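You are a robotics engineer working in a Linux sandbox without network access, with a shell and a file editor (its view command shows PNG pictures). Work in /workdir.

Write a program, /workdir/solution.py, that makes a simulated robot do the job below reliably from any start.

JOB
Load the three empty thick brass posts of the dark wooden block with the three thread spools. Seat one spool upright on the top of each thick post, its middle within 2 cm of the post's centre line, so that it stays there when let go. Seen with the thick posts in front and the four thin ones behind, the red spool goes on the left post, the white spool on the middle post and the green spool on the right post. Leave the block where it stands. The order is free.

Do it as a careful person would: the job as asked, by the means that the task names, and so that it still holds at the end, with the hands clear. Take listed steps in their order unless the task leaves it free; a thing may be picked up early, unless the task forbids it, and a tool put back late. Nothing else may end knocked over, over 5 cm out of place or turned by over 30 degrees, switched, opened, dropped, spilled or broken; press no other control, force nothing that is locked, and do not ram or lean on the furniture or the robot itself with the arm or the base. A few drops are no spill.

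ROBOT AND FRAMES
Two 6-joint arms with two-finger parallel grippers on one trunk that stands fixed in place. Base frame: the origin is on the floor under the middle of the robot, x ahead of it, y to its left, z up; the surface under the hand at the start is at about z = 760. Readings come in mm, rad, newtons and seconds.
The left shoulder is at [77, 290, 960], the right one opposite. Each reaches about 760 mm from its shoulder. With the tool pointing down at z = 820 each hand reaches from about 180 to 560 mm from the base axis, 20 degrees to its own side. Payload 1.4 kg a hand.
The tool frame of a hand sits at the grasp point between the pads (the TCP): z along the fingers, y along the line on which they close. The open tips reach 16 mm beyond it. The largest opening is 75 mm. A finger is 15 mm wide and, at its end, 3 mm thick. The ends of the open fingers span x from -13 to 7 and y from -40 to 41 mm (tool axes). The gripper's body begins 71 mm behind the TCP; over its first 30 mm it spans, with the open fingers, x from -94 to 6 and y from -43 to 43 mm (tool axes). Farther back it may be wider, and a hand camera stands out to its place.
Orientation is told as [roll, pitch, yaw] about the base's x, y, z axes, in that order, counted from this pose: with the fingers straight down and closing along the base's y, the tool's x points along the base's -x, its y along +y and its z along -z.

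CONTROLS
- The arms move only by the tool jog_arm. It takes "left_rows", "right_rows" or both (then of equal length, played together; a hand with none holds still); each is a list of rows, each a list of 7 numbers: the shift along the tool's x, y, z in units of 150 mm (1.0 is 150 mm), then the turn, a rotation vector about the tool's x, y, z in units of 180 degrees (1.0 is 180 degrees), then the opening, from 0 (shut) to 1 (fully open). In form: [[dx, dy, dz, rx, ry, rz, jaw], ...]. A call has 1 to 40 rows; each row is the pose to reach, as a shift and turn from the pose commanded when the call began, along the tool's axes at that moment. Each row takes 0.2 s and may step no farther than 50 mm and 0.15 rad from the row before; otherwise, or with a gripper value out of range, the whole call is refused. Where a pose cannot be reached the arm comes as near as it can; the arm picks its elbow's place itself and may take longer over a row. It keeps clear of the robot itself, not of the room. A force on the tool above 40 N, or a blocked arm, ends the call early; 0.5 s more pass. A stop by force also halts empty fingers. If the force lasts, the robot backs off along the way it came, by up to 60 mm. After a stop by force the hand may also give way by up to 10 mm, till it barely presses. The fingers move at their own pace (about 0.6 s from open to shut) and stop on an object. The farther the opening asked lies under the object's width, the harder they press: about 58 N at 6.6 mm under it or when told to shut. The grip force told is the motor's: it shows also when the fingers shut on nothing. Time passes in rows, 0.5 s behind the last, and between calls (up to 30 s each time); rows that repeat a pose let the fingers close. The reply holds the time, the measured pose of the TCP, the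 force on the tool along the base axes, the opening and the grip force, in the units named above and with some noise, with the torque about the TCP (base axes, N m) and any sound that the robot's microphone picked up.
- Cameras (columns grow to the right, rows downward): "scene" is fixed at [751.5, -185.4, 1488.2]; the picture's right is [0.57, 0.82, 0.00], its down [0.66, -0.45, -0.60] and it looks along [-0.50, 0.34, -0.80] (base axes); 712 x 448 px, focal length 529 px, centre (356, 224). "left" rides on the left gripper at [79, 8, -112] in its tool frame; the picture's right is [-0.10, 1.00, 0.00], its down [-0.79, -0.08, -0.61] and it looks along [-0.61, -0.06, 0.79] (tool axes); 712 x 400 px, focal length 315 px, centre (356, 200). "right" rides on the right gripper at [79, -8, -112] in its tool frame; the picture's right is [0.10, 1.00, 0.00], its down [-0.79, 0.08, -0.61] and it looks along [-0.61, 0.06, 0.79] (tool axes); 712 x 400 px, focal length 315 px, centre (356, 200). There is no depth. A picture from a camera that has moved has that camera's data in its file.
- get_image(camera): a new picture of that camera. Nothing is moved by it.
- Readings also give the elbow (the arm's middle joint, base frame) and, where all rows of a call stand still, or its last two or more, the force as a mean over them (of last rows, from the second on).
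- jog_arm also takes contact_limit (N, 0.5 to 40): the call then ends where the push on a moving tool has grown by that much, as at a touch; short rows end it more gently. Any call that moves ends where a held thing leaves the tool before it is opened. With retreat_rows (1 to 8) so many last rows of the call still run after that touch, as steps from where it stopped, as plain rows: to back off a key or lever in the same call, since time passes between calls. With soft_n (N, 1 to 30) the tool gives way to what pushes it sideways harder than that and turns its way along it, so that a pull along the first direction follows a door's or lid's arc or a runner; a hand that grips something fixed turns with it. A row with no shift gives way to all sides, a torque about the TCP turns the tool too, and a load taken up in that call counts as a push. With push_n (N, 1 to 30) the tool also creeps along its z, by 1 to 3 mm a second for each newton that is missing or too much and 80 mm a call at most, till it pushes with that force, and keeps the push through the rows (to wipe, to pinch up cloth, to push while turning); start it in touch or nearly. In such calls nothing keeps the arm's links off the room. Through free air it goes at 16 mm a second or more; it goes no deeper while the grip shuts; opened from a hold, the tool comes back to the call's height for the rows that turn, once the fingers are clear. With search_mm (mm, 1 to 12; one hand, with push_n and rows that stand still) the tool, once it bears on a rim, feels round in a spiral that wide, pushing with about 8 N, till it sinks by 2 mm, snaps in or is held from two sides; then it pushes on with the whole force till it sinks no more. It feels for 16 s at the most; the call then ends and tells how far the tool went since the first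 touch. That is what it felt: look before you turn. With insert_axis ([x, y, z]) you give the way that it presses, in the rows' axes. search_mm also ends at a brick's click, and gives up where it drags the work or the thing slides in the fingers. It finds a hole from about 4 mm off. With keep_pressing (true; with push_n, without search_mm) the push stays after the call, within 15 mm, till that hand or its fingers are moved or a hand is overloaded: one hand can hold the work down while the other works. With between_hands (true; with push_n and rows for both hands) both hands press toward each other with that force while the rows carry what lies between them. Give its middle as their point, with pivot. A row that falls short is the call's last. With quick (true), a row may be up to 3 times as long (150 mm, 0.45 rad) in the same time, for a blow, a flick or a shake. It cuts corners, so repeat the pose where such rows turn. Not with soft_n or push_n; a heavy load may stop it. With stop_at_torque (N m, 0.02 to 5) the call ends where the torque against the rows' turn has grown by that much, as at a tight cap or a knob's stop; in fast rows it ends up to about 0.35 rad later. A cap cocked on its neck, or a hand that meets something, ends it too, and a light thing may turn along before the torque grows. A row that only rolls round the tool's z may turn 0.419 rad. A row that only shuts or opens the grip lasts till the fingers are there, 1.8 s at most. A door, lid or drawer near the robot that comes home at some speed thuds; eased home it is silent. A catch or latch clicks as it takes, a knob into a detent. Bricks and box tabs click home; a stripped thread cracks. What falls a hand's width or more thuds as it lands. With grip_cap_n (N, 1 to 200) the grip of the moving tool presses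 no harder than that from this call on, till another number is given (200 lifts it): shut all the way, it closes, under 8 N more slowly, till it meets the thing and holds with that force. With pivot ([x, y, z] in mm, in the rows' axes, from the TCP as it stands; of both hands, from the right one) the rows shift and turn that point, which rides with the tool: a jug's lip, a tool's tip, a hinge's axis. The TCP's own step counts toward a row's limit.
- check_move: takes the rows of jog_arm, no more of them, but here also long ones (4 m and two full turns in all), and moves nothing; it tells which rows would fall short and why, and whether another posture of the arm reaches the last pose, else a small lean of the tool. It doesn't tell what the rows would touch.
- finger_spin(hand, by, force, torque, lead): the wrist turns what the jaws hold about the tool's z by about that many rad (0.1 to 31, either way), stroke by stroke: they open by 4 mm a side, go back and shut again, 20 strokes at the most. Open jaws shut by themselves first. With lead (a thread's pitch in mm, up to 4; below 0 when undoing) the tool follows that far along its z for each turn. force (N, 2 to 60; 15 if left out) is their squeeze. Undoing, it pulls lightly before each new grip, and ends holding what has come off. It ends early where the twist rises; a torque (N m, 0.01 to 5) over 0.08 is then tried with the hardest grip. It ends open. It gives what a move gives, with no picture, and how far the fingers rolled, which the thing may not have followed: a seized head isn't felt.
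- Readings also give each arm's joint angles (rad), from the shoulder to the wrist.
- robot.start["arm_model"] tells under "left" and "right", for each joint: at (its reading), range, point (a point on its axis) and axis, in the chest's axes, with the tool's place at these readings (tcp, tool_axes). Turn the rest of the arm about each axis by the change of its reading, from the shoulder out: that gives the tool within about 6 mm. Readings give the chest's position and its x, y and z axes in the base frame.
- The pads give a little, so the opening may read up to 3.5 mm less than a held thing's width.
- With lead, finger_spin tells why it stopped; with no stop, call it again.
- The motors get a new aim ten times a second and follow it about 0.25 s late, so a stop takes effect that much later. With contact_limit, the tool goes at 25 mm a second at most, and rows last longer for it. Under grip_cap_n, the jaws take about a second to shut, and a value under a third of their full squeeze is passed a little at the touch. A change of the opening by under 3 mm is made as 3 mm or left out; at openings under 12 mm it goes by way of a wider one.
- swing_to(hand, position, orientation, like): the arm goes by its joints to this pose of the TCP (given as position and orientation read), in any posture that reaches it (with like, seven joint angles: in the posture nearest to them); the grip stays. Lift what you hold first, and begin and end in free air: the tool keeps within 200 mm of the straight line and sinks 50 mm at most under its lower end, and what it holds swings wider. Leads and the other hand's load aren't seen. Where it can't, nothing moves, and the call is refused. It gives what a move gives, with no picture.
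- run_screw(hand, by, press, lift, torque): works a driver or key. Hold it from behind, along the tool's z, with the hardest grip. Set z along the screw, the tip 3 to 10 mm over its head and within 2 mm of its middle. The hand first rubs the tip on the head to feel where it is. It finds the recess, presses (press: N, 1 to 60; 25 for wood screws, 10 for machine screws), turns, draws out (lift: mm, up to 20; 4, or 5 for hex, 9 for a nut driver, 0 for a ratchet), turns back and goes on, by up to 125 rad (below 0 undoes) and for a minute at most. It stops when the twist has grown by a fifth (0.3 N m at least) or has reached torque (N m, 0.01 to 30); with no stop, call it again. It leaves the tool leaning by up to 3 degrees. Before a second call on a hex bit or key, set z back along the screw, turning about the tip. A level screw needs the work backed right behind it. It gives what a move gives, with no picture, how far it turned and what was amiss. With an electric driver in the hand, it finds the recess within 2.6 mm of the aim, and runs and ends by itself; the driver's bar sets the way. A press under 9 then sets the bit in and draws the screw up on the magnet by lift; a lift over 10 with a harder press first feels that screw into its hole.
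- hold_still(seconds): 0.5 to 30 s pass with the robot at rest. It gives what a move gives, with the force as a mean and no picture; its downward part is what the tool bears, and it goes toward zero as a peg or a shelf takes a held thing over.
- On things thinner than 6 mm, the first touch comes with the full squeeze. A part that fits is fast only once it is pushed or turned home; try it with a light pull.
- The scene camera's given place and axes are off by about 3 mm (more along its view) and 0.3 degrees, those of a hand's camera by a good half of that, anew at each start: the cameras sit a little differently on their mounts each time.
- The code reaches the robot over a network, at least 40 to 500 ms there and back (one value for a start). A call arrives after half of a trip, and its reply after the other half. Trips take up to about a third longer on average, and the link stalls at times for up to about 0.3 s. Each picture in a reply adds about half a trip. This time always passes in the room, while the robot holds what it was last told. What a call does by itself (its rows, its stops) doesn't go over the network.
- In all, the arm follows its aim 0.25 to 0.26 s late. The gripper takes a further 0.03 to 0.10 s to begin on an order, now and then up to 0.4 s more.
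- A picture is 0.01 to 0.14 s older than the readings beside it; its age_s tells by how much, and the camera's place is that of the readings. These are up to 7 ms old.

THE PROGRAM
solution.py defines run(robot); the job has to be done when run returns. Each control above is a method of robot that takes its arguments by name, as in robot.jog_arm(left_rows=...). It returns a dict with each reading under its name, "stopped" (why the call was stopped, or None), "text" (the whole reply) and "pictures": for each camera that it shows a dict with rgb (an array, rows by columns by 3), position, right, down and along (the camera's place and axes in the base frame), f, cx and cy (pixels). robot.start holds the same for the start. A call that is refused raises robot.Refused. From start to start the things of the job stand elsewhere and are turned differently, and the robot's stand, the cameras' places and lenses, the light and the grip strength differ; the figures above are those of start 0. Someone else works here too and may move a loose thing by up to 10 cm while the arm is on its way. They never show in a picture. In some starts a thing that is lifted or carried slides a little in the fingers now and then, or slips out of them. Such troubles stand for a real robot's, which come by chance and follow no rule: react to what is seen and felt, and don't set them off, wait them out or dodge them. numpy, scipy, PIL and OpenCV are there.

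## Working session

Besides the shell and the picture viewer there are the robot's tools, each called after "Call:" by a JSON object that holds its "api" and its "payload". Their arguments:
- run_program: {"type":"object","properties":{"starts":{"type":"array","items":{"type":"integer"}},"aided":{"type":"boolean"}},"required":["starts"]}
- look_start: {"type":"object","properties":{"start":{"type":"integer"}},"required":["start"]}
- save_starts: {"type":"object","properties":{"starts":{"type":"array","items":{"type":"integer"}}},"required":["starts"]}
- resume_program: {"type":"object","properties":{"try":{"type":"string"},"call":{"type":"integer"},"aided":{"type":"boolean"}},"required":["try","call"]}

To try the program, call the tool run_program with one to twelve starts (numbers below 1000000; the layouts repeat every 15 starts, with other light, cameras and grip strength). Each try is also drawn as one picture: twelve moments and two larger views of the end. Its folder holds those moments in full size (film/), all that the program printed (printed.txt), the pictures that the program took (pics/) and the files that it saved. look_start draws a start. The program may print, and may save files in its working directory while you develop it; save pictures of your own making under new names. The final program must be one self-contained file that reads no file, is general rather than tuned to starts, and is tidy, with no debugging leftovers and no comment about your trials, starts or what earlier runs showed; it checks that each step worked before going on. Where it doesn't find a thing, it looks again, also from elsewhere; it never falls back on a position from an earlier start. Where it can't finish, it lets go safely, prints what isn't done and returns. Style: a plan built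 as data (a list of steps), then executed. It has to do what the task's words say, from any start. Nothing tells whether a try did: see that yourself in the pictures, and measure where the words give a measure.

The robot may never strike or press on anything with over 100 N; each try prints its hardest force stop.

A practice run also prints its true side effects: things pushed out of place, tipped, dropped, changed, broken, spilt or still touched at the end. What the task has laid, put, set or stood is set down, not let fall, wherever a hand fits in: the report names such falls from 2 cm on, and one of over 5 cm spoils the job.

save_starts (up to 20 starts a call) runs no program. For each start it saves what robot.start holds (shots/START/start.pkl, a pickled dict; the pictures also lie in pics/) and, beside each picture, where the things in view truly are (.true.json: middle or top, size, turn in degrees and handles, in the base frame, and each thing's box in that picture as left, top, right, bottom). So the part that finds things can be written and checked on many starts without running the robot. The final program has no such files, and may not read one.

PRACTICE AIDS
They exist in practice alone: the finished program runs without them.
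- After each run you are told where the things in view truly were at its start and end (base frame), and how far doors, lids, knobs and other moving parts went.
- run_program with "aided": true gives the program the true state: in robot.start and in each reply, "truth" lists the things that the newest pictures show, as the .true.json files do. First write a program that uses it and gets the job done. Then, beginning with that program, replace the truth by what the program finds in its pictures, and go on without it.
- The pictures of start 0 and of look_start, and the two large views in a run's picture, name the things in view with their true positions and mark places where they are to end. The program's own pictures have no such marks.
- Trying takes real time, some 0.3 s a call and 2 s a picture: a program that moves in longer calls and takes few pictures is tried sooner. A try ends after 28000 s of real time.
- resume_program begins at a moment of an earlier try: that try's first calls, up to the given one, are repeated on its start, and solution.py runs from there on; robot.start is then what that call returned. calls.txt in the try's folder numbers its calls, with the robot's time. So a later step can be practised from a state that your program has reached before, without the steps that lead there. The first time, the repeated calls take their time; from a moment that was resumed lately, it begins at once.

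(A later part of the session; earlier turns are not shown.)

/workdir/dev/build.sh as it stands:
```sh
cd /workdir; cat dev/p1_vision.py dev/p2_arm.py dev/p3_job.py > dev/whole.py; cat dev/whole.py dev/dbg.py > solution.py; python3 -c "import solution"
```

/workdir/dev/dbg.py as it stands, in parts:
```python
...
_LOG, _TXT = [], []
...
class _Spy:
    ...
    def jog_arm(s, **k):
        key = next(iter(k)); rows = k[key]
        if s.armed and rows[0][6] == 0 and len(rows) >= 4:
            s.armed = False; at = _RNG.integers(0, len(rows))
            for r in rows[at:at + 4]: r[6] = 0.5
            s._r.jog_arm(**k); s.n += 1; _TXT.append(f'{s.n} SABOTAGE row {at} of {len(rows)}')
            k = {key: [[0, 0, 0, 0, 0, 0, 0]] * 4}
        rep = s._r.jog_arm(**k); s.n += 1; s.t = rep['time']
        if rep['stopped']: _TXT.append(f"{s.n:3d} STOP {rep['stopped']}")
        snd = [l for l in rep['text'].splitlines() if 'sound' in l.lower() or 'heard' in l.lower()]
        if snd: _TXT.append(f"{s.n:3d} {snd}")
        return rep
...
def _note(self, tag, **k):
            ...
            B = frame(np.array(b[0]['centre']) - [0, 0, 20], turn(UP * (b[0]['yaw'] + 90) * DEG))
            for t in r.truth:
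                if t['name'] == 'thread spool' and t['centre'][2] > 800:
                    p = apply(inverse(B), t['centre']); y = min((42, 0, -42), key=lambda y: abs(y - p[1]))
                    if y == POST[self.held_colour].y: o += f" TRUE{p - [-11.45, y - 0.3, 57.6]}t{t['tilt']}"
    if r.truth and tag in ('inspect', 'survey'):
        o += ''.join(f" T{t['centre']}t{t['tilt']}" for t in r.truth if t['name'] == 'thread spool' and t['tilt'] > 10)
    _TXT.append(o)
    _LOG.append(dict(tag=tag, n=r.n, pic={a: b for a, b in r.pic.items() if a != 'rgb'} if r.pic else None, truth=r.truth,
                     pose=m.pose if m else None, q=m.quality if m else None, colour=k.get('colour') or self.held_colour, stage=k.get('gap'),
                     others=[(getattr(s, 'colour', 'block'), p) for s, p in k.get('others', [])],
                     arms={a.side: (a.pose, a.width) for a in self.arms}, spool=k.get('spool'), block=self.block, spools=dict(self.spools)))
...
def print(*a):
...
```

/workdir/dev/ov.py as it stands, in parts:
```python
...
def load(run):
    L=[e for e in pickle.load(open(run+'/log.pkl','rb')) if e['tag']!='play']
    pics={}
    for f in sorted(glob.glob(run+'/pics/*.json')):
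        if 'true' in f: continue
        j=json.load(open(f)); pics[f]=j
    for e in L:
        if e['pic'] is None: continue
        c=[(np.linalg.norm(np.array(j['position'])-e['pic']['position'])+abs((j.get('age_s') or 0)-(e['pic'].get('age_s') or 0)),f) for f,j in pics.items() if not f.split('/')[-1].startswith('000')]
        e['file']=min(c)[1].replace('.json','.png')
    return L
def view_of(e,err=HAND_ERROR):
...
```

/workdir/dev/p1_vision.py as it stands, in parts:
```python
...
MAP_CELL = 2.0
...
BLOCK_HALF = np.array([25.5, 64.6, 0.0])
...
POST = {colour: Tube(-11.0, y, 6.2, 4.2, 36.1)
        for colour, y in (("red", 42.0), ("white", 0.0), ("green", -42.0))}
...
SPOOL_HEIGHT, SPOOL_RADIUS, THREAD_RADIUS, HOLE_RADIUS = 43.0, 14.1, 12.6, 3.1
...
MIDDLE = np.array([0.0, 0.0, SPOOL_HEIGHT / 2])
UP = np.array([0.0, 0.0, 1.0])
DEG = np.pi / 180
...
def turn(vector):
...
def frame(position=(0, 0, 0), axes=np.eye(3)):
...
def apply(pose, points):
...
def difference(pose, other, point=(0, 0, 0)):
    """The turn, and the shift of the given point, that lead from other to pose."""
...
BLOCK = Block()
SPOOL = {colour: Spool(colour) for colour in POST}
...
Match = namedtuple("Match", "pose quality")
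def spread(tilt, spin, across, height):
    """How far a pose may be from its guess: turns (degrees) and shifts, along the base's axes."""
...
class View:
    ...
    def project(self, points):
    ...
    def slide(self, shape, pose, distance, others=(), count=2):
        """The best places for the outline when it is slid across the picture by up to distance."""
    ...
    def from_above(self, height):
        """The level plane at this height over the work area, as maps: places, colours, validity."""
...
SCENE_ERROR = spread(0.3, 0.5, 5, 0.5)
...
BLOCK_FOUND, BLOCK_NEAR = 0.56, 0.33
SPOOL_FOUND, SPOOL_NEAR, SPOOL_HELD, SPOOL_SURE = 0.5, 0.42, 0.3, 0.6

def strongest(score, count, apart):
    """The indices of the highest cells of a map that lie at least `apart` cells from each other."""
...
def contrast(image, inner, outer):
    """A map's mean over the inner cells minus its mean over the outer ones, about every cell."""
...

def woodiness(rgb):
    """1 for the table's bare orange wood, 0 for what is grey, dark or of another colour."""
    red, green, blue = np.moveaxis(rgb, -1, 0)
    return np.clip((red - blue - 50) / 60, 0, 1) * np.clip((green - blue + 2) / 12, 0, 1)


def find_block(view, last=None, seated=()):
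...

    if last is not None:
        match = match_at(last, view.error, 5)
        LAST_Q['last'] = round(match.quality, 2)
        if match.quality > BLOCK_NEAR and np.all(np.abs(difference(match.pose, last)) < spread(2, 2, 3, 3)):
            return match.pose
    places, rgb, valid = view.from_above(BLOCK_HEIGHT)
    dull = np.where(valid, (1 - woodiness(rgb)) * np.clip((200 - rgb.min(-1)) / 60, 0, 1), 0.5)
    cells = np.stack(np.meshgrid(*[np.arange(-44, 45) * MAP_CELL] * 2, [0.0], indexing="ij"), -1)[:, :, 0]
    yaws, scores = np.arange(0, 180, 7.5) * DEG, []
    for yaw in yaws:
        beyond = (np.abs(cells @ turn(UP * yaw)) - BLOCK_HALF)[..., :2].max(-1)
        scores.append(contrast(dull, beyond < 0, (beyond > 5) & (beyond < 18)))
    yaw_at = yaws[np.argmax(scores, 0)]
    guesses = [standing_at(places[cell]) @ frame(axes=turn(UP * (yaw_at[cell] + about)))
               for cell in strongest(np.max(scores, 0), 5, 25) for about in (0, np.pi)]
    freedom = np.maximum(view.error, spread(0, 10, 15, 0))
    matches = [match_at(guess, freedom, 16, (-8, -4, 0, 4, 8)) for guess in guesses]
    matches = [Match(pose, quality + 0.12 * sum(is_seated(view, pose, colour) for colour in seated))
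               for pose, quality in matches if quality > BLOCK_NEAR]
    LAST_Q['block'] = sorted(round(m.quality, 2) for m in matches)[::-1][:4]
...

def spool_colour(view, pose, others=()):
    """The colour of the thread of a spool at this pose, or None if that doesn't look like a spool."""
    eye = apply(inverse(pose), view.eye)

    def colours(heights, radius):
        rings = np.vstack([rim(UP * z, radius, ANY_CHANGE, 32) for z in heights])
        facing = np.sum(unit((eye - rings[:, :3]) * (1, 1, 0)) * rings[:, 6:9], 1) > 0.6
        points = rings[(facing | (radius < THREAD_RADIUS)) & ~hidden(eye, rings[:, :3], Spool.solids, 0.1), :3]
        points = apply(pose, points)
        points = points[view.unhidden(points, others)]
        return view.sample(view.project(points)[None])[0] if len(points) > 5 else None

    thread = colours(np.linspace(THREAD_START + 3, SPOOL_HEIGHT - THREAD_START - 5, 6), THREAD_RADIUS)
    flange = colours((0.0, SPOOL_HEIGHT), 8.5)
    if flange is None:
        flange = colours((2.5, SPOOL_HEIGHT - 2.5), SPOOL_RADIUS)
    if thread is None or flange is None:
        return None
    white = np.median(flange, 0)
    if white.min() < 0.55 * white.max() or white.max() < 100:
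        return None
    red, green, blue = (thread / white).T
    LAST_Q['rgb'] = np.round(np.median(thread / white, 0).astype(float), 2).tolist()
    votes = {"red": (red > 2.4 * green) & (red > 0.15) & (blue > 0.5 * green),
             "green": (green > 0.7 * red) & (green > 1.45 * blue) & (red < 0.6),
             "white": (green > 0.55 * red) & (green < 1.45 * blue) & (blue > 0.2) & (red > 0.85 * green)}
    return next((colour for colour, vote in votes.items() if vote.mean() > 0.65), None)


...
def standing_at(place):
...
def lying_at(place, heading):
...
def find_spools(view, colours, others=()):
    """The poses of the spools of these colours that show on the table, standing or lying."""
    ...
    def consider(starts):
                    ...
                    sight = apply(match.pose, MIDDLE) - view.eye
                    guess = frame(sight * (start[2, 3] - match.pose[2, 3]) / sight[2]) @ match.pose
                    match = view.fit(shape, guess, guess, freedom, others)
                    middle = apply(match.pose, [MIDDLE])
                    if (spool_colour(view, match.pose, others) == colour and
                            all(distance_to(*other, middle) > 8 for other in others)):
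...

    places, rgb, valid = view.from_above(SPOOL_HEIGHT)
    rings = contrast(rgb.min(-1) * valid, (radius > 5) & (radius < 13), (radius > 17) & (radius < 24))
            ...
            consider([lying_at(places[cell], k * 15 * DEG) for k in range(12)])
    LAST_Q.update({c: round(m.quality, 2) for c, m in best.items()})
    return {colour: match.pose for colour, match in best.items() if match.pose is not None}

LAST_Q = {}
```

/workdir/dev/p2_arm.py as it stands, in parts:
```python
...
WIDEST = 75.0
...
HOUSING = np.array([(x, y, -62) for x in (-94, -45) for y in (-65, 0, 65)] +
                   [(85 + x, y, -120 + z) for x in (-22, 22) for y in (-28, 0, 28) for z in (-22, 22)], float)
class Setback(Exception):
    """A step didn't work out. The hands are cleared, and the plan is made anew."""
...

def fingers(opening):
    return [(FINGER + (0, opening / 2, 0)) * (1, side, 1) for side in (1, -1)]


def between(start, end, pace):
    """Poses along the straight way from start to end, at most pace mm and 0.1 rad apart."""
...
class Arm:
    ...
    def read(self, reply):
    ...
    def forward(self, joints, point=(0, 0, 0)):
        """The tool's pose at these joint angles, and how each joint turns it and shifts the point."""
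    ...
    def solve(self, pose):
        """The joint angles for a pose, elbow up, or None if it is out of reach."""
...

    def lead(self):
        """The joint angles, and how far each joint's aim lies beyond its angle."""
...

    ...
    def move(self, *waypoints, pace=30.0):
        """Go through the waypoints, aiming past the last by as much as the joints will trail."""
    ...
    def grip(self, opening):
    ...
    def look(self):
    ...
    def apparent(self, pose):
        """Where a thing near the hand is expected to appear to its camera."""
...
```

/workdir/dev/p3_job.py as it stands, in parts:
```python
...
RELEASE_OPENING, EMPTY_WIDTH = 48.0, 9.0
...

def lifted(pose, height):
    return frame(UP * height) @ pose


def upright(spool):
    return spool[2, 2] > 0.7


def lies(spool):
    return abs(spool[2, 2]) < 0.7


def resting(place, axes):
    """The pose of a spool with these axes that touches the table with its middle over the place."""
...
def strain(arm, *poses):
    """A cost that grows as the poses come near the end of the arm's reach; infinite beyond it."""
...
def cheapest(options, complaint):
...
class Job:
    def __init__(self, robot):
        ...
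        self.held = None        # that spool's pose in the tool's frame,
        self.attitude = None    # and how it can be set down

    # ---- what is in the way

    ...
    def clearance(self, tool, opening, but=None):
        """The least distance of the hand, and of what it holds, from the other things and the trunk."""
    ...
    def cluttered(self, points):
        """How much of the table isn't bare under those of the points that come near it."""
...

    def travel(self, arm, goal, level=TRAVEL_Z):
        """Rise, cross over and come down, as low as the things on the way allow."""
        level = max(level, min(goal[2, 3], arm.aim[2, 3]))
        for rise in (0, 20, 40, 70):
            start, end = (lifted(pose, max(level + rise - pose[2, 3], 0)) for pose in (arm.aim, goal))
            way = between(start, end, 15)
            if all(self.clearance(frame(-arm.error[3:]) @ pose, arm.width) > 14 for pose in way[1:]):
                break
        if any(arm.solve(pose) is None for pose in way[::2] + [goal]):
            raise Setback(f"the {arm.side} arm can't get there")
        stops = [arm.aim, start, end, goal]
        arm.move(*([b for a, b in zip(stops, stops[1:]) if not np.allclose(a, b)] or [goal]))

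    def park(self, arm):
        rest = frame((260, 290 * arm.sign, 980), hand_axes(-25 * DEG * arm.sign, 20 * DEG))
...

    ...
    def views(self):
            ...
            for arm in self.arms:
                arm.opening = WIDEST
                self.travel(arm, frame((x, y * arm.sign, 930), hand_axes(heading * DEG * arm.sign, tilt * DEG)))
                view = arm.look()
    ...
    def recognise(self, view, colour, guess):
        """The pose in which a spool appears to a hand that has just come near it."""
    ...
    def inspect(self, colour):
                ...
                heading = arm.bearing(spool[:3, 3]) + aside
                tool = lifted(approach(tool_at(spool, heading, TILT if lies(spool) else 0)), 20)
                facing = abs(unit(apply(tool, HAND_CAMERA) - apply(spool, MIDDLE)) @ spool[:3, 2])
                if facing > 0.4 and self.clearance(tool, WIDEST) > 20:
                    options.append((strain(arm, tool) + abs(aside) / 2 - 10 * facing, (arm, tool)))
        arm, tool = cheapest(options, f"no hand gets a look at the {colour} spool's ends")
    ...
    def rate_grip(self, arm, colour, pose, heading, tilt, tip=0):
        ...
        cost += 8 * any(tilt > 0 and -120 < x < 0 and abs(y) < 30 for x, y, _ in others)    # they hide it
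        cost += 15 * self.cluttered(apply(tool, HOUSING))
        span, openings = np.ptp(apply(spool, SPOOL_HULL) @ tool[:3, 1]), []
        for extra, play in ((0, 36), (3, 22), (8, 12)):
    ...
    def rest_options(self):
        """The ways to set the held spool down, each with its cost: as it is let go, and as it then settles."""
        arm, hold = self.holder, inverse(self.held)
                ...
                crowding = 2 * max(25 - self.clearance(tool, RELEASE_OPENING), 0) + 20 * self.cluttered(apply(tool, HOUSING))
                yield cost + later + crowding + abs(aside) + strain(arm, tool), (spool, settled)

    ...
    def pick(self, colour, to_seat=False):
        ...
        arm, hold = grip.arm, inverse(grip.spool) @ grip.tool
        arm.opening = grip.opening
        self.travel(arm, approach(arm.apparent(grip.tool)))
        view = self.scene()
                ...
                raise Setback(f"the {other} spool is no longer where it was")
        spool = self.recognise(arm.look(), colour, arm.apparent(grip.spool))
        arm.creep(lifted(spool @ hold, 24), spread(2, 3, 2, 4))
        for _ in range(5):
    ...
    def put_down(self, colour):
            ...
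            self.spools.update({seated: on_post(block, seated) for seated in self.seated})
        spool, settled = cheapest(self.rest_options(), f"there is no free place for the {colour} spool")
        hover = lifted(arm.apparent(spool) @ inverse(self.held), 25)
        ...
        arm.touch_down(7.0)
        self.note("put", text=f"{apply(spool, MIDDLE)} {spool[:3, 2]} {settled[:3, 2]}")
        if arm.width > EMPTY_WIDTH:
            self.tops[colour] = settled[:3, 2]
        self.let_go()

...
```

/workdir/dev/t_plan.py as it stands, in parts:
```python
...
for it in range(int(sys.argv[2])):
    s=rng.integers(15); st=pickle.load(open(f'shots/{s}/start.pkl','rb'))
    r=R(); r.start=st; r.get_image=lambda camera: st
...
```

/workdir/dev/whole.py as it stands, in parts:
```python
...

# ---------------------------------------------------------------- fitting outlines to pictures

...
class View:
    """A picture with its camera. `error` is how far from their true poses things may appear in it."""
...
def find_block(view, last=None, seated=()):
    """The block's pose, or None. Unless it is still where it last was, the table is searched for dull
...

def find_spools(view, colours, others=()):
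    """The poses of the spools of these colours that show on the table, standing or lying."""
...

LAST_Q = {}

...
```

View /workdir/runs/013_start7/film.png

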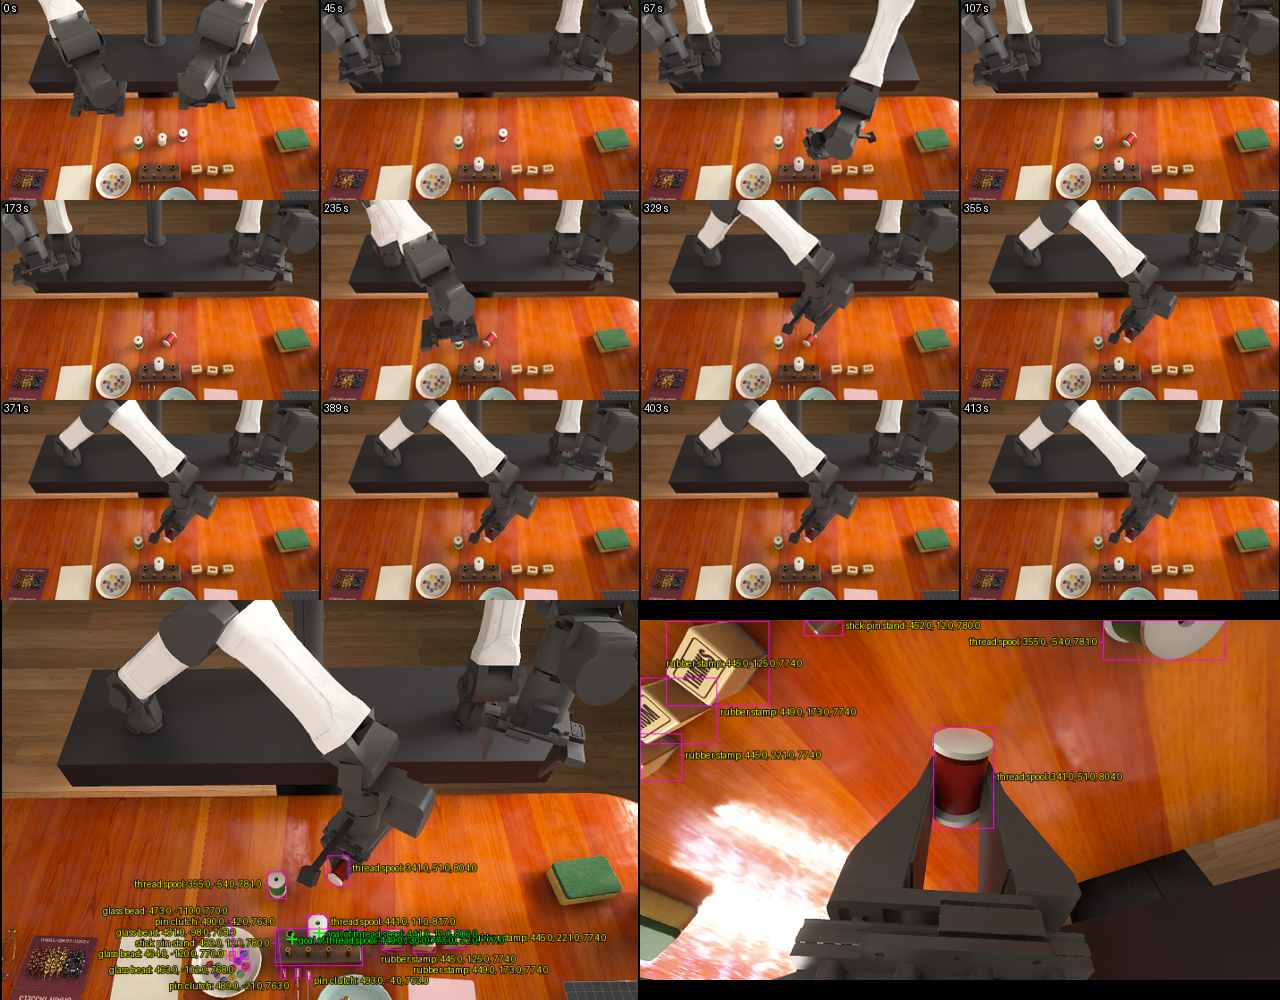

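```bash
cd /workdir; python3 - <<'E'
import pickle,numpy as np
np.set_printoptions(precision=2,suppress=True,linewidth=200)
L=pickle.load(open('runs/013_start7/log.pkl','rb'))
for l in L:
    if l['tag']=='play' and (l['n'] in (54,89,114,121) or 123<l['n']<150): print(l['n'],l['side'],l['rows'],l['j0'],l['a1'],l['j1'],l['width'])
E
tail -42 runs/013_start7/notes.txt | head -22 | cut -c1-200; sed -n 86,91p runs/013_start7/calls.txt
```

```text
54 left 22 [ 0.02 -0.42  2.14  1.1   1.43 -0.4 ] [0.07 0.47 2.02 0.78 1.05 1.34] [0.06 0.47 2.02 0.78 1.05 1.34] 63.1
89 right 25 [ 0.03 -0.44  2.16  1.08  1.43 -0.39] [ 1.19  0.97  1.14  1.21  2.06 -1.24] [ 1.17  0.82  1.08  1.39  2.02 -1.16] 63.1
114 right 25 [ 0.02 -0.43  2.15  1.08  1.44 -0.39] [ 1.19  0.97  1.17  1.18  2.06 -1.24] [ 1.17  0.83  1.08  1.39  2.04 -1.18] 63.1
121 right 25 [ 0.03 -0.41  2.14  1.08  1.44 -0.39] [ 1.19  0.97  1.14  1.21  2.06 -1.24] [ 1.17  0.83  1.09  1.38  2.02 -1.17] 63.1
125 left 8 [ 0.03 -0.43  2.15  1.08  1.43 -0.38] [0.68 0.43 1.51 1.21 1.57 0.51] [0.69 0.41 1.53 1.21 1.58 0.51] 75.0
127 left 8 [0.69 0.41 1.53 1.21 1.58 0.51] [ 0.02 -0.43  2.16  1.09  1.43 -0.4 ] [ 0.03 -0.44  2.16  1.08  1.44 -0.39] 75.0
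128 right 8 [ 0.03 -0.42  2.15  1.08  1.44 -0.39] [0.68 0.43 1.51 1.21 1.58 0.51] [0.68 0.42 1.51 1.22 1.58 0.5 ] 75.0
130 right 8 [0.68 0.42 1.51 1.22 1.58 0.5 ] [ 0.01 -0.43  2.16  1.09  1.43 -0.4 ] [ 0.02 -0.42  2.15  1.08  1.44 -0.38] 75.0
131 right 24 [ 0.02 -0.42  2.15  1.08  1.44 -0.38] [ 0.97  0.73  1.38  1.06  1.56 -1.5 ] [ 0.97  0.71  1.39  1.05  1.55 -1.5 ] 63.1
134 right 8 [ 0.97  0.71  1.39  1.05  1.55 -1.5 ] [ 0.98  0.84  1.38  0.95  1.59 -1.51] [ 0.98  0.83  1.38  0.97  1.58 -1.51] 63.1
135 right 2 [ 0.98  0.83  1.38  0.97  1.58 -1.51] [ 0.98  0.84  1.36  0.96  1.59 -1.5 ] [ 0.98  0.83  1.37  0.95  1.58 -1.51] 63.1
136 right 1 [ 0.98  0.83  1.37  0.95  1.58 -1.51] [ 0.98  0.84  1.36  0.97  1.59 -1.5 ] [ 0.98  0.84  1.36  0.97  1.59 -1.5 ] 63.1
138 right 5 [ 0.98  0.84  1.36  0.97  1.59 -1.5 ] [ 0.97  0.88  1.4   0.89  1.57 -1.5 ] [ 0.98  0.87  1.39  0.89  1.58 -1.5 ] 63.1
139 right 1 [ 0.98  0.87  1.39  0.89  1.58 -1.5 ] [ 0.97  0.88  1.4   0.89  1.57 -1.5 ] [ 0.98  0.87  1.39  0.89  1.57 -1.49] 63.1
140 right 2 [ 0.98  0.87  1.39  0.89  1.57 -1.49] [ 0.97  0.88  1.38  0.9   1.57 -1.5 ] [ 0.98  0.88  1.39  0.89  1.57 -1.5 ] 63.1
141 right 1 [ 0.98  0.88  1.39  0.89  1.57 -1.5 ] [ 0.97  0.88  1.38  0.91  1.57 -1.5 ] [ 0.98  0.88  1.38  0.9   1.57 -1.5 ] 63.1
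143 right 5 [ 0.98  0.88  1.38  0.9   1.57 -1.5 ] [ 0.97  0.88  1.38  0.91  1.57 -1.5 ] [ 0.97  0.88  1.38  0.9   1.57 -1.5 ] 24.3
144 right 4 [ 0.97  0.88  1.38  0.9   1.57 -1.5 ] [ 0.98  0.82  1.33  0.99  1.57 -1.5 ] [ 0.98  0.83  1.35  0.97  1.56 -1.5 ] 24.3
 91 t199.7 survey la0.7 sw0.89 sg0.2 sr0.23 gr0.86 re0.5 ['w'] green[352. -54. 781.] block [449.2  11.4 760.2] T[341.0, 48.0, 774.0]t90
 92 t199.7 survey sr0.22 re0.5 ['w'] green[352. -54. 781.] block [449.2  11.4 760.2] T[341.0, 48.0, 774.0]t90
 95 t212.5 survey sr0.18 re0.5 ['w'] green[352. -54. 781.] block [449.2  11.4 760.2] T[341.0, 48.0, 774.0]t90
 98 t220.3 survey sr0.0 re0.5 ['w'] green[352. -54. 781.] block [449.2  11.4 760.2] T[341.0, 48.0, 774.0]t90
101 t228.9 survey sr0.16 re0.5 ['w'] green[352. -54. 781.] block [449.2  11.4 760.2] T[341.0, 48.0, 774.0]t90
104 t237.7 survey sr0.11 re0.5 ['w'] green[352. -54. 781.] block [449.2  11.4 760.2] T[341.0, 48.0, 774.0]t90
107 t245.5 survey sr0.21 re0.5 ['w'] green[352. -54. 781.] block [449.2  11.4 760.2] T[341.0, 48.0, 774.0]t90
110 t253.0 survey sr0.33 re0.5 ['w'] green[352. -54. 781.] block [449.2  11.4 760.2] T[341.0, 48.0, 774.0]t90
113 t259.1 survey sr0.17 re0.84 ['w'] green[352. -54. 781.] red[337.  47. 773.]L141 block [449.2  11.4 760.2] T[341.0, 48.0, 774.0]t90
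>>> Setback: the right arm stopped: it fell short.
116 t272.2 survey la0.71 sw0.89 sg0.2 sr0.22 gr0.87 re0.5 ['w'] green[352. -54. 781.] block [449.1  11.4 760.2] T[341.0, 48.0, 774.0]t90
117 t272.2 survey sr0.22 re0.5 ['w'] green[352. -54. 781.] block [449.1  11.4 760.2] T[341.0, 48.0, 774.0]t90
120 t286.0 survey sr0.18 re0.8 ['w'] green[352. -54. 781.] red[338.  49. 778.]L141 block [449.1  11.4 760.2] T[341.0, 48.0, 774.0]t90
>>> Setback: the right arm stopped: it fell short.
123 t299.8 survey la0.7 sw0.89 sg0.21 sr0.23 gr0.87 re0.5 ['w'] green[352. -54. 781.] block [449.2  11.3 760.3] T[341.0, 48.0, 774.0]t90
124 t299.8 survey sr0.23 re0.5 ['w'] green[352. -54. 781.] block [449.2  11.3 760.3] T[341.0, 48.0, 774.0]t90
127 t312.9 survey sr0.21 re0.5 ['w'] green[352. -54. 781.] block [449.2  11.3 760.3] T[341.0, 48.0, 774.0]t90
130 t320.3 survey sr0.0 re0.69 ['w'] green[352. -54. 781.] red[331.  37. 777.]L141 block [449.2  11.3 760.3] T[341.0, 48.0, 774.0]t90
133 t328.7 near q0.77 red=None [1.09, 0.44, 0.45]
137 t333.6 pick q0.74 red right miss [-24.1  -0.2  -0.5] err [13.3  5.4 -3.6]
142 t338.5 pick q0.74 red right miss [-0.8 -0.4  1.6] err [14.9  5.1 -3.9]
145 t342.4 hold q0.69 w24.3 mid [ 3.   0.  -1.2] lean [46.8  1.2]
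86 184.0 s jog_arm
87 184.1 s get_image
88 186.6 s jog_arm
89 194.7 s jog_arm
90 199.7 s jog_arm
91 199.8 s get_image
```

```bash
cd /workdir; cat > dev/t_lying.py <<'E'
import sys,glob,time;sys.path.insert(0,'dev')
from ov import *
np.set_printoptions(precision=1,suppress=True,linewidth=190)
def cases():
    for run in sorted(glob.glob('runs/0[1-9]*/log.pkl')):
        run=run[:-8]
        if int(run[5:8])<12: continue
        seen=set()
        for e in load(run):
            if e['tag']=='survey' and e['truth'] and 'scene' in e['file']:
                T=[t for t in e['truth'] if t['name']=='thread spool' and t['tilt']>10 and t['centre'][2]<800]
                if T:
                    key=tuple(np.round(np.array(T[0]['centre'])/15))
                    if key not in seen: seen.add(key); yield run,e,T[0]
if __name__=='__main__':
  for run,e,t in cases():
    v,_=view_of(e,SCENE_ERROR); t0=time.time()
    near={c:np.linalg.norm(apply(p,MIDDLE)-t['centre']) for c,p in e['spools'].items()}
    good={c:p for c,p in e['spools'].items() if not lies(p) and near[c]>15}
    want=[c for c in POST if c not in good]
    f=find_spools(v,want,[(BLOCK,e['block'])]+[(SPOOL[c],p) for c,p in good.items()])
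    print(run,e['file'][-13:],t['centre'],t['tilt'],[(c,LAST_Q[c],round(np.linalg.norm(apply(f[c],MIDDLE)-t['centre']),1) if c in f else None) for c in want],f'{time.time()-t0:.0f}s')
E
python3 dev/t_lying.py
```

```text
runs/012_start0 092_scene.png [447.0, -46.0, 774.0] 90 [('green', 0.84, np.float64(2.0))] 3s
runs/012_start2 061_scene.png [383.0, 34.0, 774.0] 90 [('red', 0.7, np.float64(4.5))] 3s
runs/012_start2 126_scene.png [382.0, 32.0, 774.0] 90 [('red', 0.71, np.float64(5.1))] 3s
runs/012_start4 065_scene.png [375.0, -19.0, 781.0] 180 [('red', 0.5, None)] 3s
runs/012_start8 029_scene.png [428.0, -72.0, 774.0] 90 [('white', 0.95, np.float64(1.1))] 4s
runs/012_start8 048_scene.png [426.0, -78.0, 774.0] 90 [('white', 0.92, np.float64(1.0))] 3s
runs/013_start2 025_scene.png [226.0, -241.0, 774.0] 90 [('white', 0.88, np.float64(4.2))] 4s
runs/013_start7 006_scene.png [346.0, 136.0, 774.0] 90 [('red', 0.83, np.float64(48.4))] 0s
runs/013_start7 071_scene.png [341.0, 48.0, 774.0] 90 [('red', 0.5, None)] 3s
runs/013_start8 029_scene.png [281.0, -23.0, 774.0] 90 [('white', 0.53, np.float64(381.5))] 4s
```

```bash
cd /workdir; python3 - <<'E'
p=open('dev/dbg.py').read()
p=p.replace("pic={a: b for a, b in r.pic.items() if a != 'rgb'} if r.pic else None,","pic={**{a: b for a, b in r.pic.items() if a != 'rgb'}, 'sum': int(np.asarray(r.pic['rgb'])[:3].sum())} if r.pic else None,")
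p=p.replace("""        if rep['stopped']:""","""        s.text = rep['text']
        if 'short' in s.text or 'reach' in s.text: _TXT.append(f"{s.n:3d} TEXT " + ' '.join(l for l in s.text.splitlines() if 'short' in l or 'reach' in l)[:400])
        if rep['stopped']:""")
open('dev/dbg.py','w').write(p)
p=open('dev/ov.py').read()
p=p.replace("""        e['file']=min(c)[1].replace('.json','.png')""","""        c=sorted(c); e['file']=c[0][1].replace('.json','.png')
        if 'sum' in e['pic'] and len(c)>1 and c[1][0]-c[0][0]<0.01:
            for d,f in c[:8]:
                f=f.replace('.json','.png')
                if int(np.array(Image.open(f).convert('RGB'))[:3].sum())==e['pic']['sum']: e['file']=f; break""")
open('dev/ov.py','w').write(p)
E
cat > /tmp/d.py <<'E'
import sys;sys.path.insert(0,'dev')
from t_lying import *
tiles=[]
for run,e,t in cases():
    if run not in('runs/013_start7','runs/013_start8') or '006' in e['file']: continue
    v,img=view_of(e,SCENE_ERROR); c=v.project(np.array(t['centre'])).astype(int)
    radius = np.hypot(*np.meshgrid(*[np.arange(-20, 21) * MAP_CELL] * 2))
    places, rgb, valid = v.from_above(SPOOL_RADIUS)
    blobs = contrast((1 - woodiness(rgb)) * valid, radius < 18, (radius > 28) & (radius < 38))
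    cells=strongest(blobs,60,12); d=[np.linalg.norm(places[c]-t['centre']) for c in cells]; k=int(np.argmin(d)); print(run,'rank',k,d[k],blobs[cells[k]])
    col='red' if '7' in run else 'white'
    best=[]
    for a in range(12):
        s=lying_at(places[cells[k]],a*15*DEG); m=v.slide(SPOOL[col],s,12,(),1)[0]; best.append((round(float(m.quality),2),a*15,spool_colour(v,m.pose),LAST_Q.get('rgb')))
    print(sorted(best)[::-1][:3])
    tiles.append(cv2.resize(img[c[1]-40:c[1]+40,c[0]-50:c[0]+50],None,fx=6,fy=6,interpolation=cv2.INTER_CUBIC))
Image.fromarray(np.hstack(tiles)).save('/tmp/m.png')
E
python3 /tmp/d.py
```

```text
runs/013_start7 rank 46 10.817116066678771 0.23020706
[(0.84, 135, None, [1.35, 0.51, 0.53]), (0.82, 150, None, [1.31, 0.51, 0.52]), (0.57, 120, None, [1.32, 0.55, 0.54])]
runs/013_start8 rank 0 5.1000000000000005 0.8093486
[(0.95, 150, 'white', [1.35, 1.59, 1.71]), (0.95, 135, None, [1.33, 1.59, 1.71]), (0.75, 120, None, [1.38, 1.76, 1.93])]
```

View /tmp/m.png

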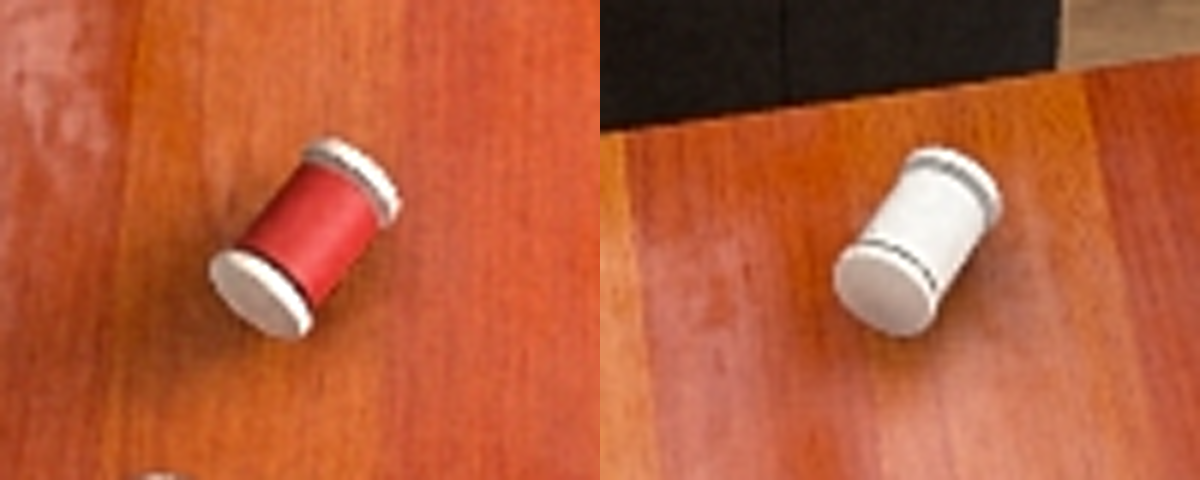

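```bash
cd /workdir; python3 - <<'E'
p=open('dev/p1_vision.py').read()
old=p[p.index("    flange = colours((0.0, SPOOL_HEIGHT), 8.5)"):p.index("    if white.min() < 0.55")]
p=p.replace(old,'''    flange = None if lies(pose) else colours((0.0, SPOOL_HEIGHT), 8.5)
    if flange is None:
        flange = colours((2.0, 3.0, SPOOL_HEIGHT - 3.0, SPOOL_HEIGHT - 2.0), SPOOL_RADIUS)
    if thread is None or flange is None:
        return None
    white = np.median(flange[flange.min(1) >= np.median(flange.min(1))], 0)
''')
p=p.replace('(red > 2.4 * green) & (red > 0.15) & (blue > 0.5 * green)','(red > 2 * green) & (red > 0.15) & (blue > 0.5 * green)')
p=p.replace("SPOOL_FOUND, SPOOL_NEAR, SPOOL_HELD, SPOOL_SURE = 0.5, 0.42, 0.3, 0.6","SPOOL_FOUND, SPOOL_NEAR, SPOOL_HELD = 0.6, 0.42, 0.3")
p=p.replace('''def spool_colour(''','''def upright(spool):
    return spool[2, 2] > 0.7


def lies(spool):
    return abs(spool[2, 2]) < 0.7


def spool_colour(''')
p=p.replace('''def woodiness(rgb):''','''def offsets(reach, yaw=0.0):
    """The x and y offsets of the map cells round a middle one, along axes that are turned by yaw."""
    x, y = np.meshgrid(*[np.arange(-reach, reach + 1, MAP_CELL)] * 2, indexing="ij")
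    return x * np.cos(yaw) + y * np.sin(yaw), y * np.cos(yaw) - x * np.sin(yaw)


def woodiness(rgb):''')
p=p.replace('''    cells = np.stack(np.meshgrid(*[np.arange(-44, 45) * MAP_CELL] * 2, [0.0], indexing="ij"), -1)[:, :, 0]
''','').replace('''        beyond = (np.abs(cells @ turn(UP * yaw)) - BLOCK_HALF)[..., :2].max(-1)
''','''        x, y = offsets(88, yaw)
        beyond = np.maximum(np.abs(x) - BLOCK_HALF[0], np.abs(y) - BLOCK_HALF[1])
''')
p=p.replace('''    radius = np.hypot(*np.meshgrid(*[np.arange(-20, 21) * MAP_CELL] * 2))
''','')
old=p[p.index("    places, rgb, valid = view.from_above(SPOOL_HEIGHT)"):p.index("    LAST_Q.update({c: round")]
p=p.replace(old,'''    # From above, a standing spool shows as a white ring, and a lying one as two white bars.
    places, rgb, valid = view.from_above(SPOOL_HEIGHT)
    radius = np.hypot(*offsets(24))
    rings = contrast(rgb.min(-1) * valid, (radius > 5) & (radius < 13), (radius > 17) & (radius < 24))
    for cell in strongest(rings, 30, 9):
        consider([standing_at(places[cell])])
    if any(match.quality < 0.75 for match in best.values()):
        places, rgb, valid = view.from_above(1.5 * SPOOL_RADIUS)
        headings, bars = np.arange(0, 180, 15) * DEG, []
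        for x, y in (offsets(44, heading) for heading in headings):
            around = np.abs(np.maximum(np.abs(x) - MIDDLE[2], np.abs(y) - SPOOL_RADIUS) - 11) < 4
            bars.append(np.minimum(*(contrast(rgb.min(-1) * valid, (np.abs(x - end) < 3) & (np.abs(y) < 10), around)
                                     for end in (-19, 19))))
        heading_at = headings[np.argmax(bars, 0)]
        for cell in strongest(np.max(bars, 0), 30, 9):
            consider([lying_at(places[cell], heading_at[cell] + k * 15 * DEG) for k in range(-2, 3)])
''')
open('dev/p1_vision.py','w').write(p)

p=open('dev/p3_job.py').read()
p=p.replace('''def upright(spool):
    return spool[2, 2] > 0.7


def lies(spool):
    return abs(spool[2, 2]) < 0.7


''','').replace("SPOOL_SURE","SPOOL_FOUND")
old=p[p.index("        level = max(level, min(goal[2, 3]"):p.index("    def park(")]
p=p.replace(old,'''        level = max(level, min(goal[2, 3], arm.aim[2, 3]))
        for rise in (0, 20, 40, 70):
            way = arm.route(goal, level + rise)
            poses = [pose for a, b in zip([arm.aim] + way, way) for pose in between(a, b, 15)]
            if all(self.clearance(frame(-arm.error[3:]) @ pose, arm.width) > 14 for pose in poses
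                   if pose[2, 3] > level + rise - 1):
                break
        arm.move(*way)

''')
p=p.replace("TILT if lies(spool) else 0)), 20)","TILT if lies(spool) else 0)), 40)")
p=p.replace('''        self.attitude = None    # and how it can be set down
''','''        self.attitude = None    # and how it can be set down
        self.tried = []         # the hands' poses in earlier grips and looks
''')
p=p.replace('''    def travel(self''','''    def repeats(self, tool):
        """How often a hand has been at this pose already: evidently in vain."""
        return sum(np.all(np.abs(difference(tool, pose)) < spread(12, 12, 12, 12)) for pose in self.tried)

    def travel(self''')
p=p.replace("options.append((strain(arm, tool) + abs(aside) / 2 - 10 * facing, (arm, tool)))","options.append((strain(arm, tool) + abs(aside) / 2 - 10 * facing + self.repeats(tool), (arm, tool)))")
p=p.replace('''        arm.opening = WIDEST
        self.travel(arm, frame(arm.error''','''        self.tried.append(tool)
        arm.opening = WIDEST
        self.travel(arm, frame(arm.error''')
p=p.replace("        cost += 15 * self.cluttered(apply(tool, HOUSING))\n","        cost += 15 * self.cluttered(apply(tool, HOUSING)) + 30 * self.repeats(tool)\n")
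p=p.replace('''        arm.opening = grip.opening
''','''        self.tried.append(grip.tool)
        arm.opening = grip.opening
''')
p=p.replace('''        """The ways to set the held spool down, each with its cost: as it is let go, and as it then settles."""''','''        """The poses in which the held spool can be let go on the table, each with its cost."""''')
p=p.replace("strain(arm, tool), (spool, settled)","strain(arm, tool), spool").replace("spool, settled = cheapest(self.rest_options()","spool = cheapest(self.rest_options()")
p=p.replace(""" {settled[:3, 2]}")
        if arm.width > EMPTY_WIDTH:
            self.tops[colour] = settled[:3, 2]
""",'''")
''')
open('dev/p3_job.py','w').write(p)

p=open('dev/p2_arm.py').read()
p=p.replace('''    def lead(self):''','''    def route(self, goal, level):
        """Waypoints that rise to the level, cross over and come down to the goal. On the way the wrist's
        joints turn evenly from their first angles to their last, so they never meet their limits."""
        first, last = self.solve(self.aim), self.solve(goal)
        if first is None or last is None:
            raise Setback(f"the {self.side} arm can't get there")
        start, end = (lifted(pose, max(level - pose[2, 3], 0)) for pose in (self.aim, goal))
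        crossing, way = [start] + between(start, end, 28), []
        for share, pose in zip(np.linspace(0, 1, len(crossing)), crossing):
            joints = first + share * (last - first)
            for _ in range(5):
                now, slope = self.forward(joints)
                slope = slope[3:, :3]
                joints[:3] += np.linalg.solve(slope.T @ slope + 200 * np.eye(3), slope.T @ (pose - now)[:3, 3])
            way.append(self.forward(joints)[0])
        ends = self.aim, goal
        return [pose for pose in way if all(np.abs(pose - end).max() > 0.05 for end in ends)] + [goal]

    def lead(self):''')
p=p.replace('''def fingers(opening):''','''def lifted(pose, height):
    return frame(UP * height) @ pose


def fingers(opening):''')
open('dev/p2_arm.py','w').write(p)
p=open('dev/p3_job.py').read()
p=p.replace('''def lifted(pose, height):
    return frame(UP * height) @ pose


''','')
open('dev/p3_job.py','w').write(p)
E
sh dev/build.sh; python3 dev/t_lying.py
```

```text
runs/012_start0 092_scene.png [447.0, -46.0, 774.0] 90 [('green', 0.84, np.float64(2.0))] 3s
runs/012_start2 061_scene.png [383.0, 34.0, 774.0] 90 [('red', 0.7, np.float64(4.5))] 3s
runs/012_start2 126_scene.png [382.0, 32.0, 774.0] 90 [('red', 0.71, np.float64(5.1))] 3s
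runs/012_start4 065_scene.png [375.0, -19.0, 781.0] 180 [('red', 0.6, None)] 3s
runs/012_start8 029_scene.png [428.0, -72.0, 774.0] 90 [('white', 0.9, np.float64(1.0))] 4s
runs/012_start8 048_scene.png [426.0, -78.0, 774.0] 90 [('white', 0.92, np.float64(1.0))] 4s
runs/013_start2 025_scene.png [226.0, -241.0, 774.0] 90 [('white', 0.88, np.float64(4.2))] 4s
runs/013_start7 006_scene.png [346.0, 136.0, 774.0] 90 [('red', 0.83, np.float64(48.4))] 0s
runs/013_start7 071_scene.png [341.0, 48.0, 774.0] 90 [('red', 0.81, np.float64(2.4))] 3s
runs/013_start8 029_scene.png [281.0, -23.0, 774.0] 90 [('white', 0.96, np.float64(2.9))] 4s
```

```bash
cd /workdir; python3 - <<'E'
p=open('dev/p3_job.py').read()
p=p.replace("30 * self.repeats(tool)","10 * self.repeats(tool) ** 2")
p=p.replace('''        self.tried.append(grip.tool)
        arm.opening = grip.opening
''','''        arm.opening = grip.opening
''')
p=p.replace('''        spool = self.recognise(arm.look(), colour, arm.apparent(grip.spool))
''','''        self.tried.append(grip.tool)
        spool = self.recognise(arm.look(), colour, arm.apparent(grip.spool))
''')
open('dev/p3_job.py','w').write(p)
E
sh dev/build.sh; (python3 dev/t_scene.py scene $(seq 0 17) > /tmp/a.txt & python3 dev/t_scene.py scene $(seq 18 34) > /tmp/b.txt; wait); cat /tmp/a.txt /tmp/b.txt | grep -c MISSING; cat /tmp/a.txt /tmp/b.txt | grep -E "MISSING|LYING"; cat /tmp/a.txt /tmp/b.txt | grep -oE " [rwg] 0\.[0-9]+" | sort -k2 | head -4
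```

```text
0
22 B [0.65 0.45 0.38] 6.6 0.0 | r 0.69 8.0 w 0.76 17.9LYING g 0.74 7.7 seated []0.29 8s
 r 0.69
 r 0.70
 g 0.74
 w 0.74
```

```bash
cd /workdir; cat > /tmp/d.py <<'E'
import sys,pickle;sys.path.insert(0,'dev')
import whole
from t_lying import *
fit=View.fit
def spy(s,shape,*a):
    m=fit(s,shape,*a)
    if shape is SPOOL['white'] and m.quality>.5: print('   ',round(m.quality,2),apply(m.pose,MIDDLE),lies(m.pose))
    return m
View.fit=spy
src=open('dev/whole.py').read()
a=src.index('def find_spools'); exec(src[a:src.index('LAST_Q = {}')].replace('< 0.75','< 2'),whole.__dict__)
for s in (22,7,30):
    st=pickle.load(open(f'shots/{s}/start.pkl','rb')); v=View(st['pictures']['scene'],SCENE_ERROR); print(s); f=whole.find_spools(v,['white'],[(BLOCK,find_block(v))])
    if s==22:
        c=v.project(apply(f['white'],MIDDLE)).astype(int)
        Image.fromarray(cv2.resize(np.array(st['pictures']['scene']['rgb'])[c[1]-40:c[1]+40,c[0]-80:c[0]+80],None,fx=6,fy=6,interpolation=cv2.INTER_CUBIC)).save('/tmp/m.png')
for run,e,t in cases():
    if run[-1] in '8' or run=='runs/013_start2':
        print(run); v,_=view_of(e,SCENE_ERROR); whole.find_spools(v,['white'],[(BLOCK,e['block'])])
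E
python3 /tmp/d.py
```

```text
22
    0.73 [346.7  29.5 781.5] False
    0.73 [346.7  29.5 781.5] False
    0.76 [347.4  39.5 774.1] True
    0.72 [346.6  39.5 774.1] True
    0.57 [356.2 -37.9 774.1] True
    0.76 [347.4  39.5 774.1] True
    0.74 [347.1  39.5 774.1] True
7
    0.93 [343.6  23.3 781.5] False
    0.93 [343.6  23.3 781.5] False
    0.55 [516.3 213.3 774.1] True
    0.56 [516.3 213.4 774.1] True
30
    0.91 [432.5  58.1 781.5] False
    0.64 [427.   55.5 774.1] True
    0.59 [425.   54.7 774.1] True
runs/012_start8
    0.53 [435.4 -72.5 781.5] False
    0.57 [438.3 -73.  781.5] False
    0.53 [ 508.4 -329.3  774.1] True
    0.52 [ 508.4 -329.3  774.1] True
    0.89 [427.4 -71.1 774.1] True
    0.9 [427.4 -71.1 774.1] True
runs/012_start8
    0.54 [436.8 -78.7 781.5] False
    0.54 [436.8 -78.7 781.5] False
    0.53 [ 508.4 -329.4  774.1] True
    0.52 [ 508.4 -329.3  774.1] True
    0.92 [425.8 -77.1 774.1] True
    0.92 [425.8 -77.1 774.1] True
runs/013_start2
    0.87 [ 229.9 -242.2  774.1] True
    0.88 [ 230.  -242.1  774.1] True
    0.61 [497.6 211.8 774.1] True
    0.62 [497.6 211.8 774.1] True
runs/013_start8
    0.53 [ 508.4 -329.3  774.1] True
    0.51 [ 508.4 -329.3  774.1] True
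    0.96 [280.  -20.2 774.1] True
    0.96 [280.  -20.2 774.1] True
```

View /tmp/m.png

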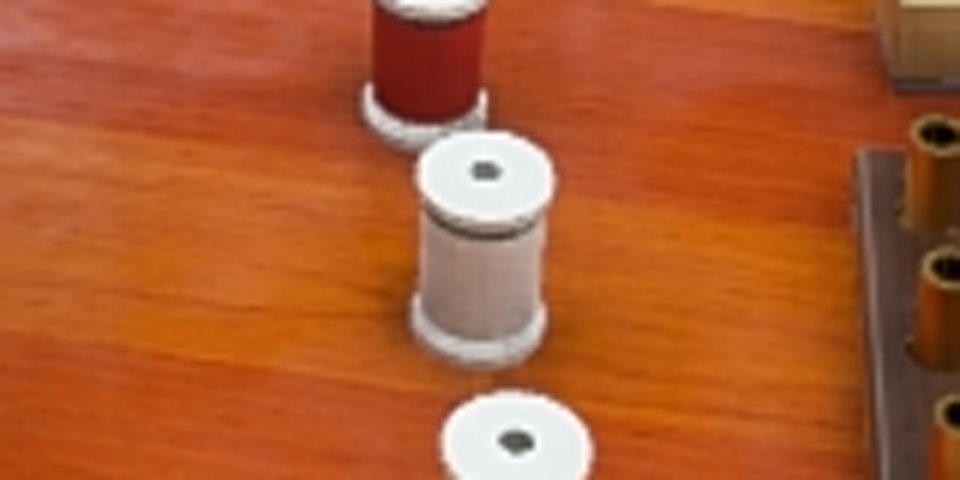

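```bash
cd /workdir; python3 - <<'E'
p=open('dev/p1_vision.py').read()
p=p.replace('''    if any(match.quality < 0.75 for match in best.values()):
''','''    if any(match.quality < 0.75 for match in best.values()):
        # Seen along its axis, a lying spool has nearly the outline of a standing one.
        best.update({c: Match(m.pose, m.quality + 0.1) for c, m in best.items() if m.pose is not None})
''')
p=p.replace("    if white.min() < 0.55 * white.max()","    LAST_Q['wh'] = round(float(white.min() / white.max()), 2)\n    if white.min() < 0.55 * white.max()")
open('dev/p1_vision.py','w').write(p)
E
sh dev/build.sh; cat > /tmp/d.py <<'E'
import sys,pickle,json;sys.path.insert(0,'dev')
from t_lying import *
A=[]
for s in range(35):
    st=pickle.load(open(f'shots/{s}/start.pkl','rb')); v=View(st['pictures']['scene'],SCENE_ERROR)
    for c,p in find_spools(v,list(POST)).items() if s%2==0 else (): spool_colour(v,p); A.append(LAST_Q['wh'])
print('scene',sorted(A)[:8])
B=[];C=[]
for run in sorted(glob.glob('runs/01[1-9]*/log.pkl')):
    prev=None
    for e in load(run[:-8]):
        if (e['tag']=='near' or e['tag']=='pick' and prev not in('pick','near')) and e['q']>.6:
            v,_=view_of(e); spool_colour(v,e['pose']); (C if lies(e['pose']) else B).append(LAST_Q['wh'])
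        prev=e['tag']
print(sorted(B)[:8],sorted(C))
for run,e,t in cases():
    v,_=view_of(e,SCENE_ERROR)
    for c,p in e['spools'].items():
        if lies(p): spool_colour(v,p); print(run,c,apply(p,MIDDLE),LAST_Q['wh'])
    if run=='runs/013_start2': print([(spool_colour(v,lying_at((497.6,211.8),h)),LAST_Q['wh']) for h in (0,1,2)])
E
python3 /tmp/d.py
```

```text
scene [0.92, 0.93, 0.94, 0.95, 0.96, 0.96, 0.96, 0.96]
[0.85, 0.92, 0.92, 0.92, 0.93, 0.93, 0.93, 0.94] [0.92, 0.93, 0.93, 0.93, 0.93, 0.94, 0.94, 0.94, 0.94, 0.96, 0.97, 0.97, 0.97, 0.97, 0.97, 0.97, 0.97, 0.98, 0.98, 0.99, 1.0, 1.0, 1.0, 1.0]
runs/012_start0 green [448.9 -45.2 774.1] 0.98
runs/012_start2 red [386.2  30.9 774.1] 0.89
runs/012_start2 red [385.9  28.2 774.1] 0.86
runs/012_start8 white [427.4 -71.1 774.1] 0.93
runs/012_start8 white [425.8 -77.1 774.1] 0.93
runs/013_start2 white [ 230.  -242.1  774.1] 0.9
[(None, 0.06), (None, 0.29), ('white', 0.65)]
runs/013_start7 red [344.3 136.6 774.1] 0.23
runs/013_start8 white [ 508.4 -329.3  774.1] 0.92
```

```bash
cd /workdir; sed -i "/LAST_Q\['wh'\]/d; s/white.min() < 0.55 \* white.max()/white.min() < 0.75 * white.max()/" dev/p1_vision.py; sed -i "s/^SABOTAGE = .*/SABOTAGE = []/" dev/dbg.py; sh dev/build.sh; python3 dev/t_scene.py scene 22 7; timeout 300 python3 -u dev/t_plan.py 1 5
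```

```text
22 B [0.65 0.45 0.38] 6.6 0.0 | r 0.79 8.0 w 0.83 6.5 g 0.84 7.7 seated []0.29 9s
7 B [0.69 0.41 0.39] 2.8 -0.4 | r 0.84 2.5 w 0.93 2.5 g 0.86 3.1 seated []0.22 4sTraceback (most recent call last):
  File "/workdir/dev/t_plan.py", line 25, in <module>
    a,b=cheapest(j.rest_options(),'norest'); tl=a@inverse(j.held)
    ^^^
ValueError: too many values to unpack (expected 2)
```

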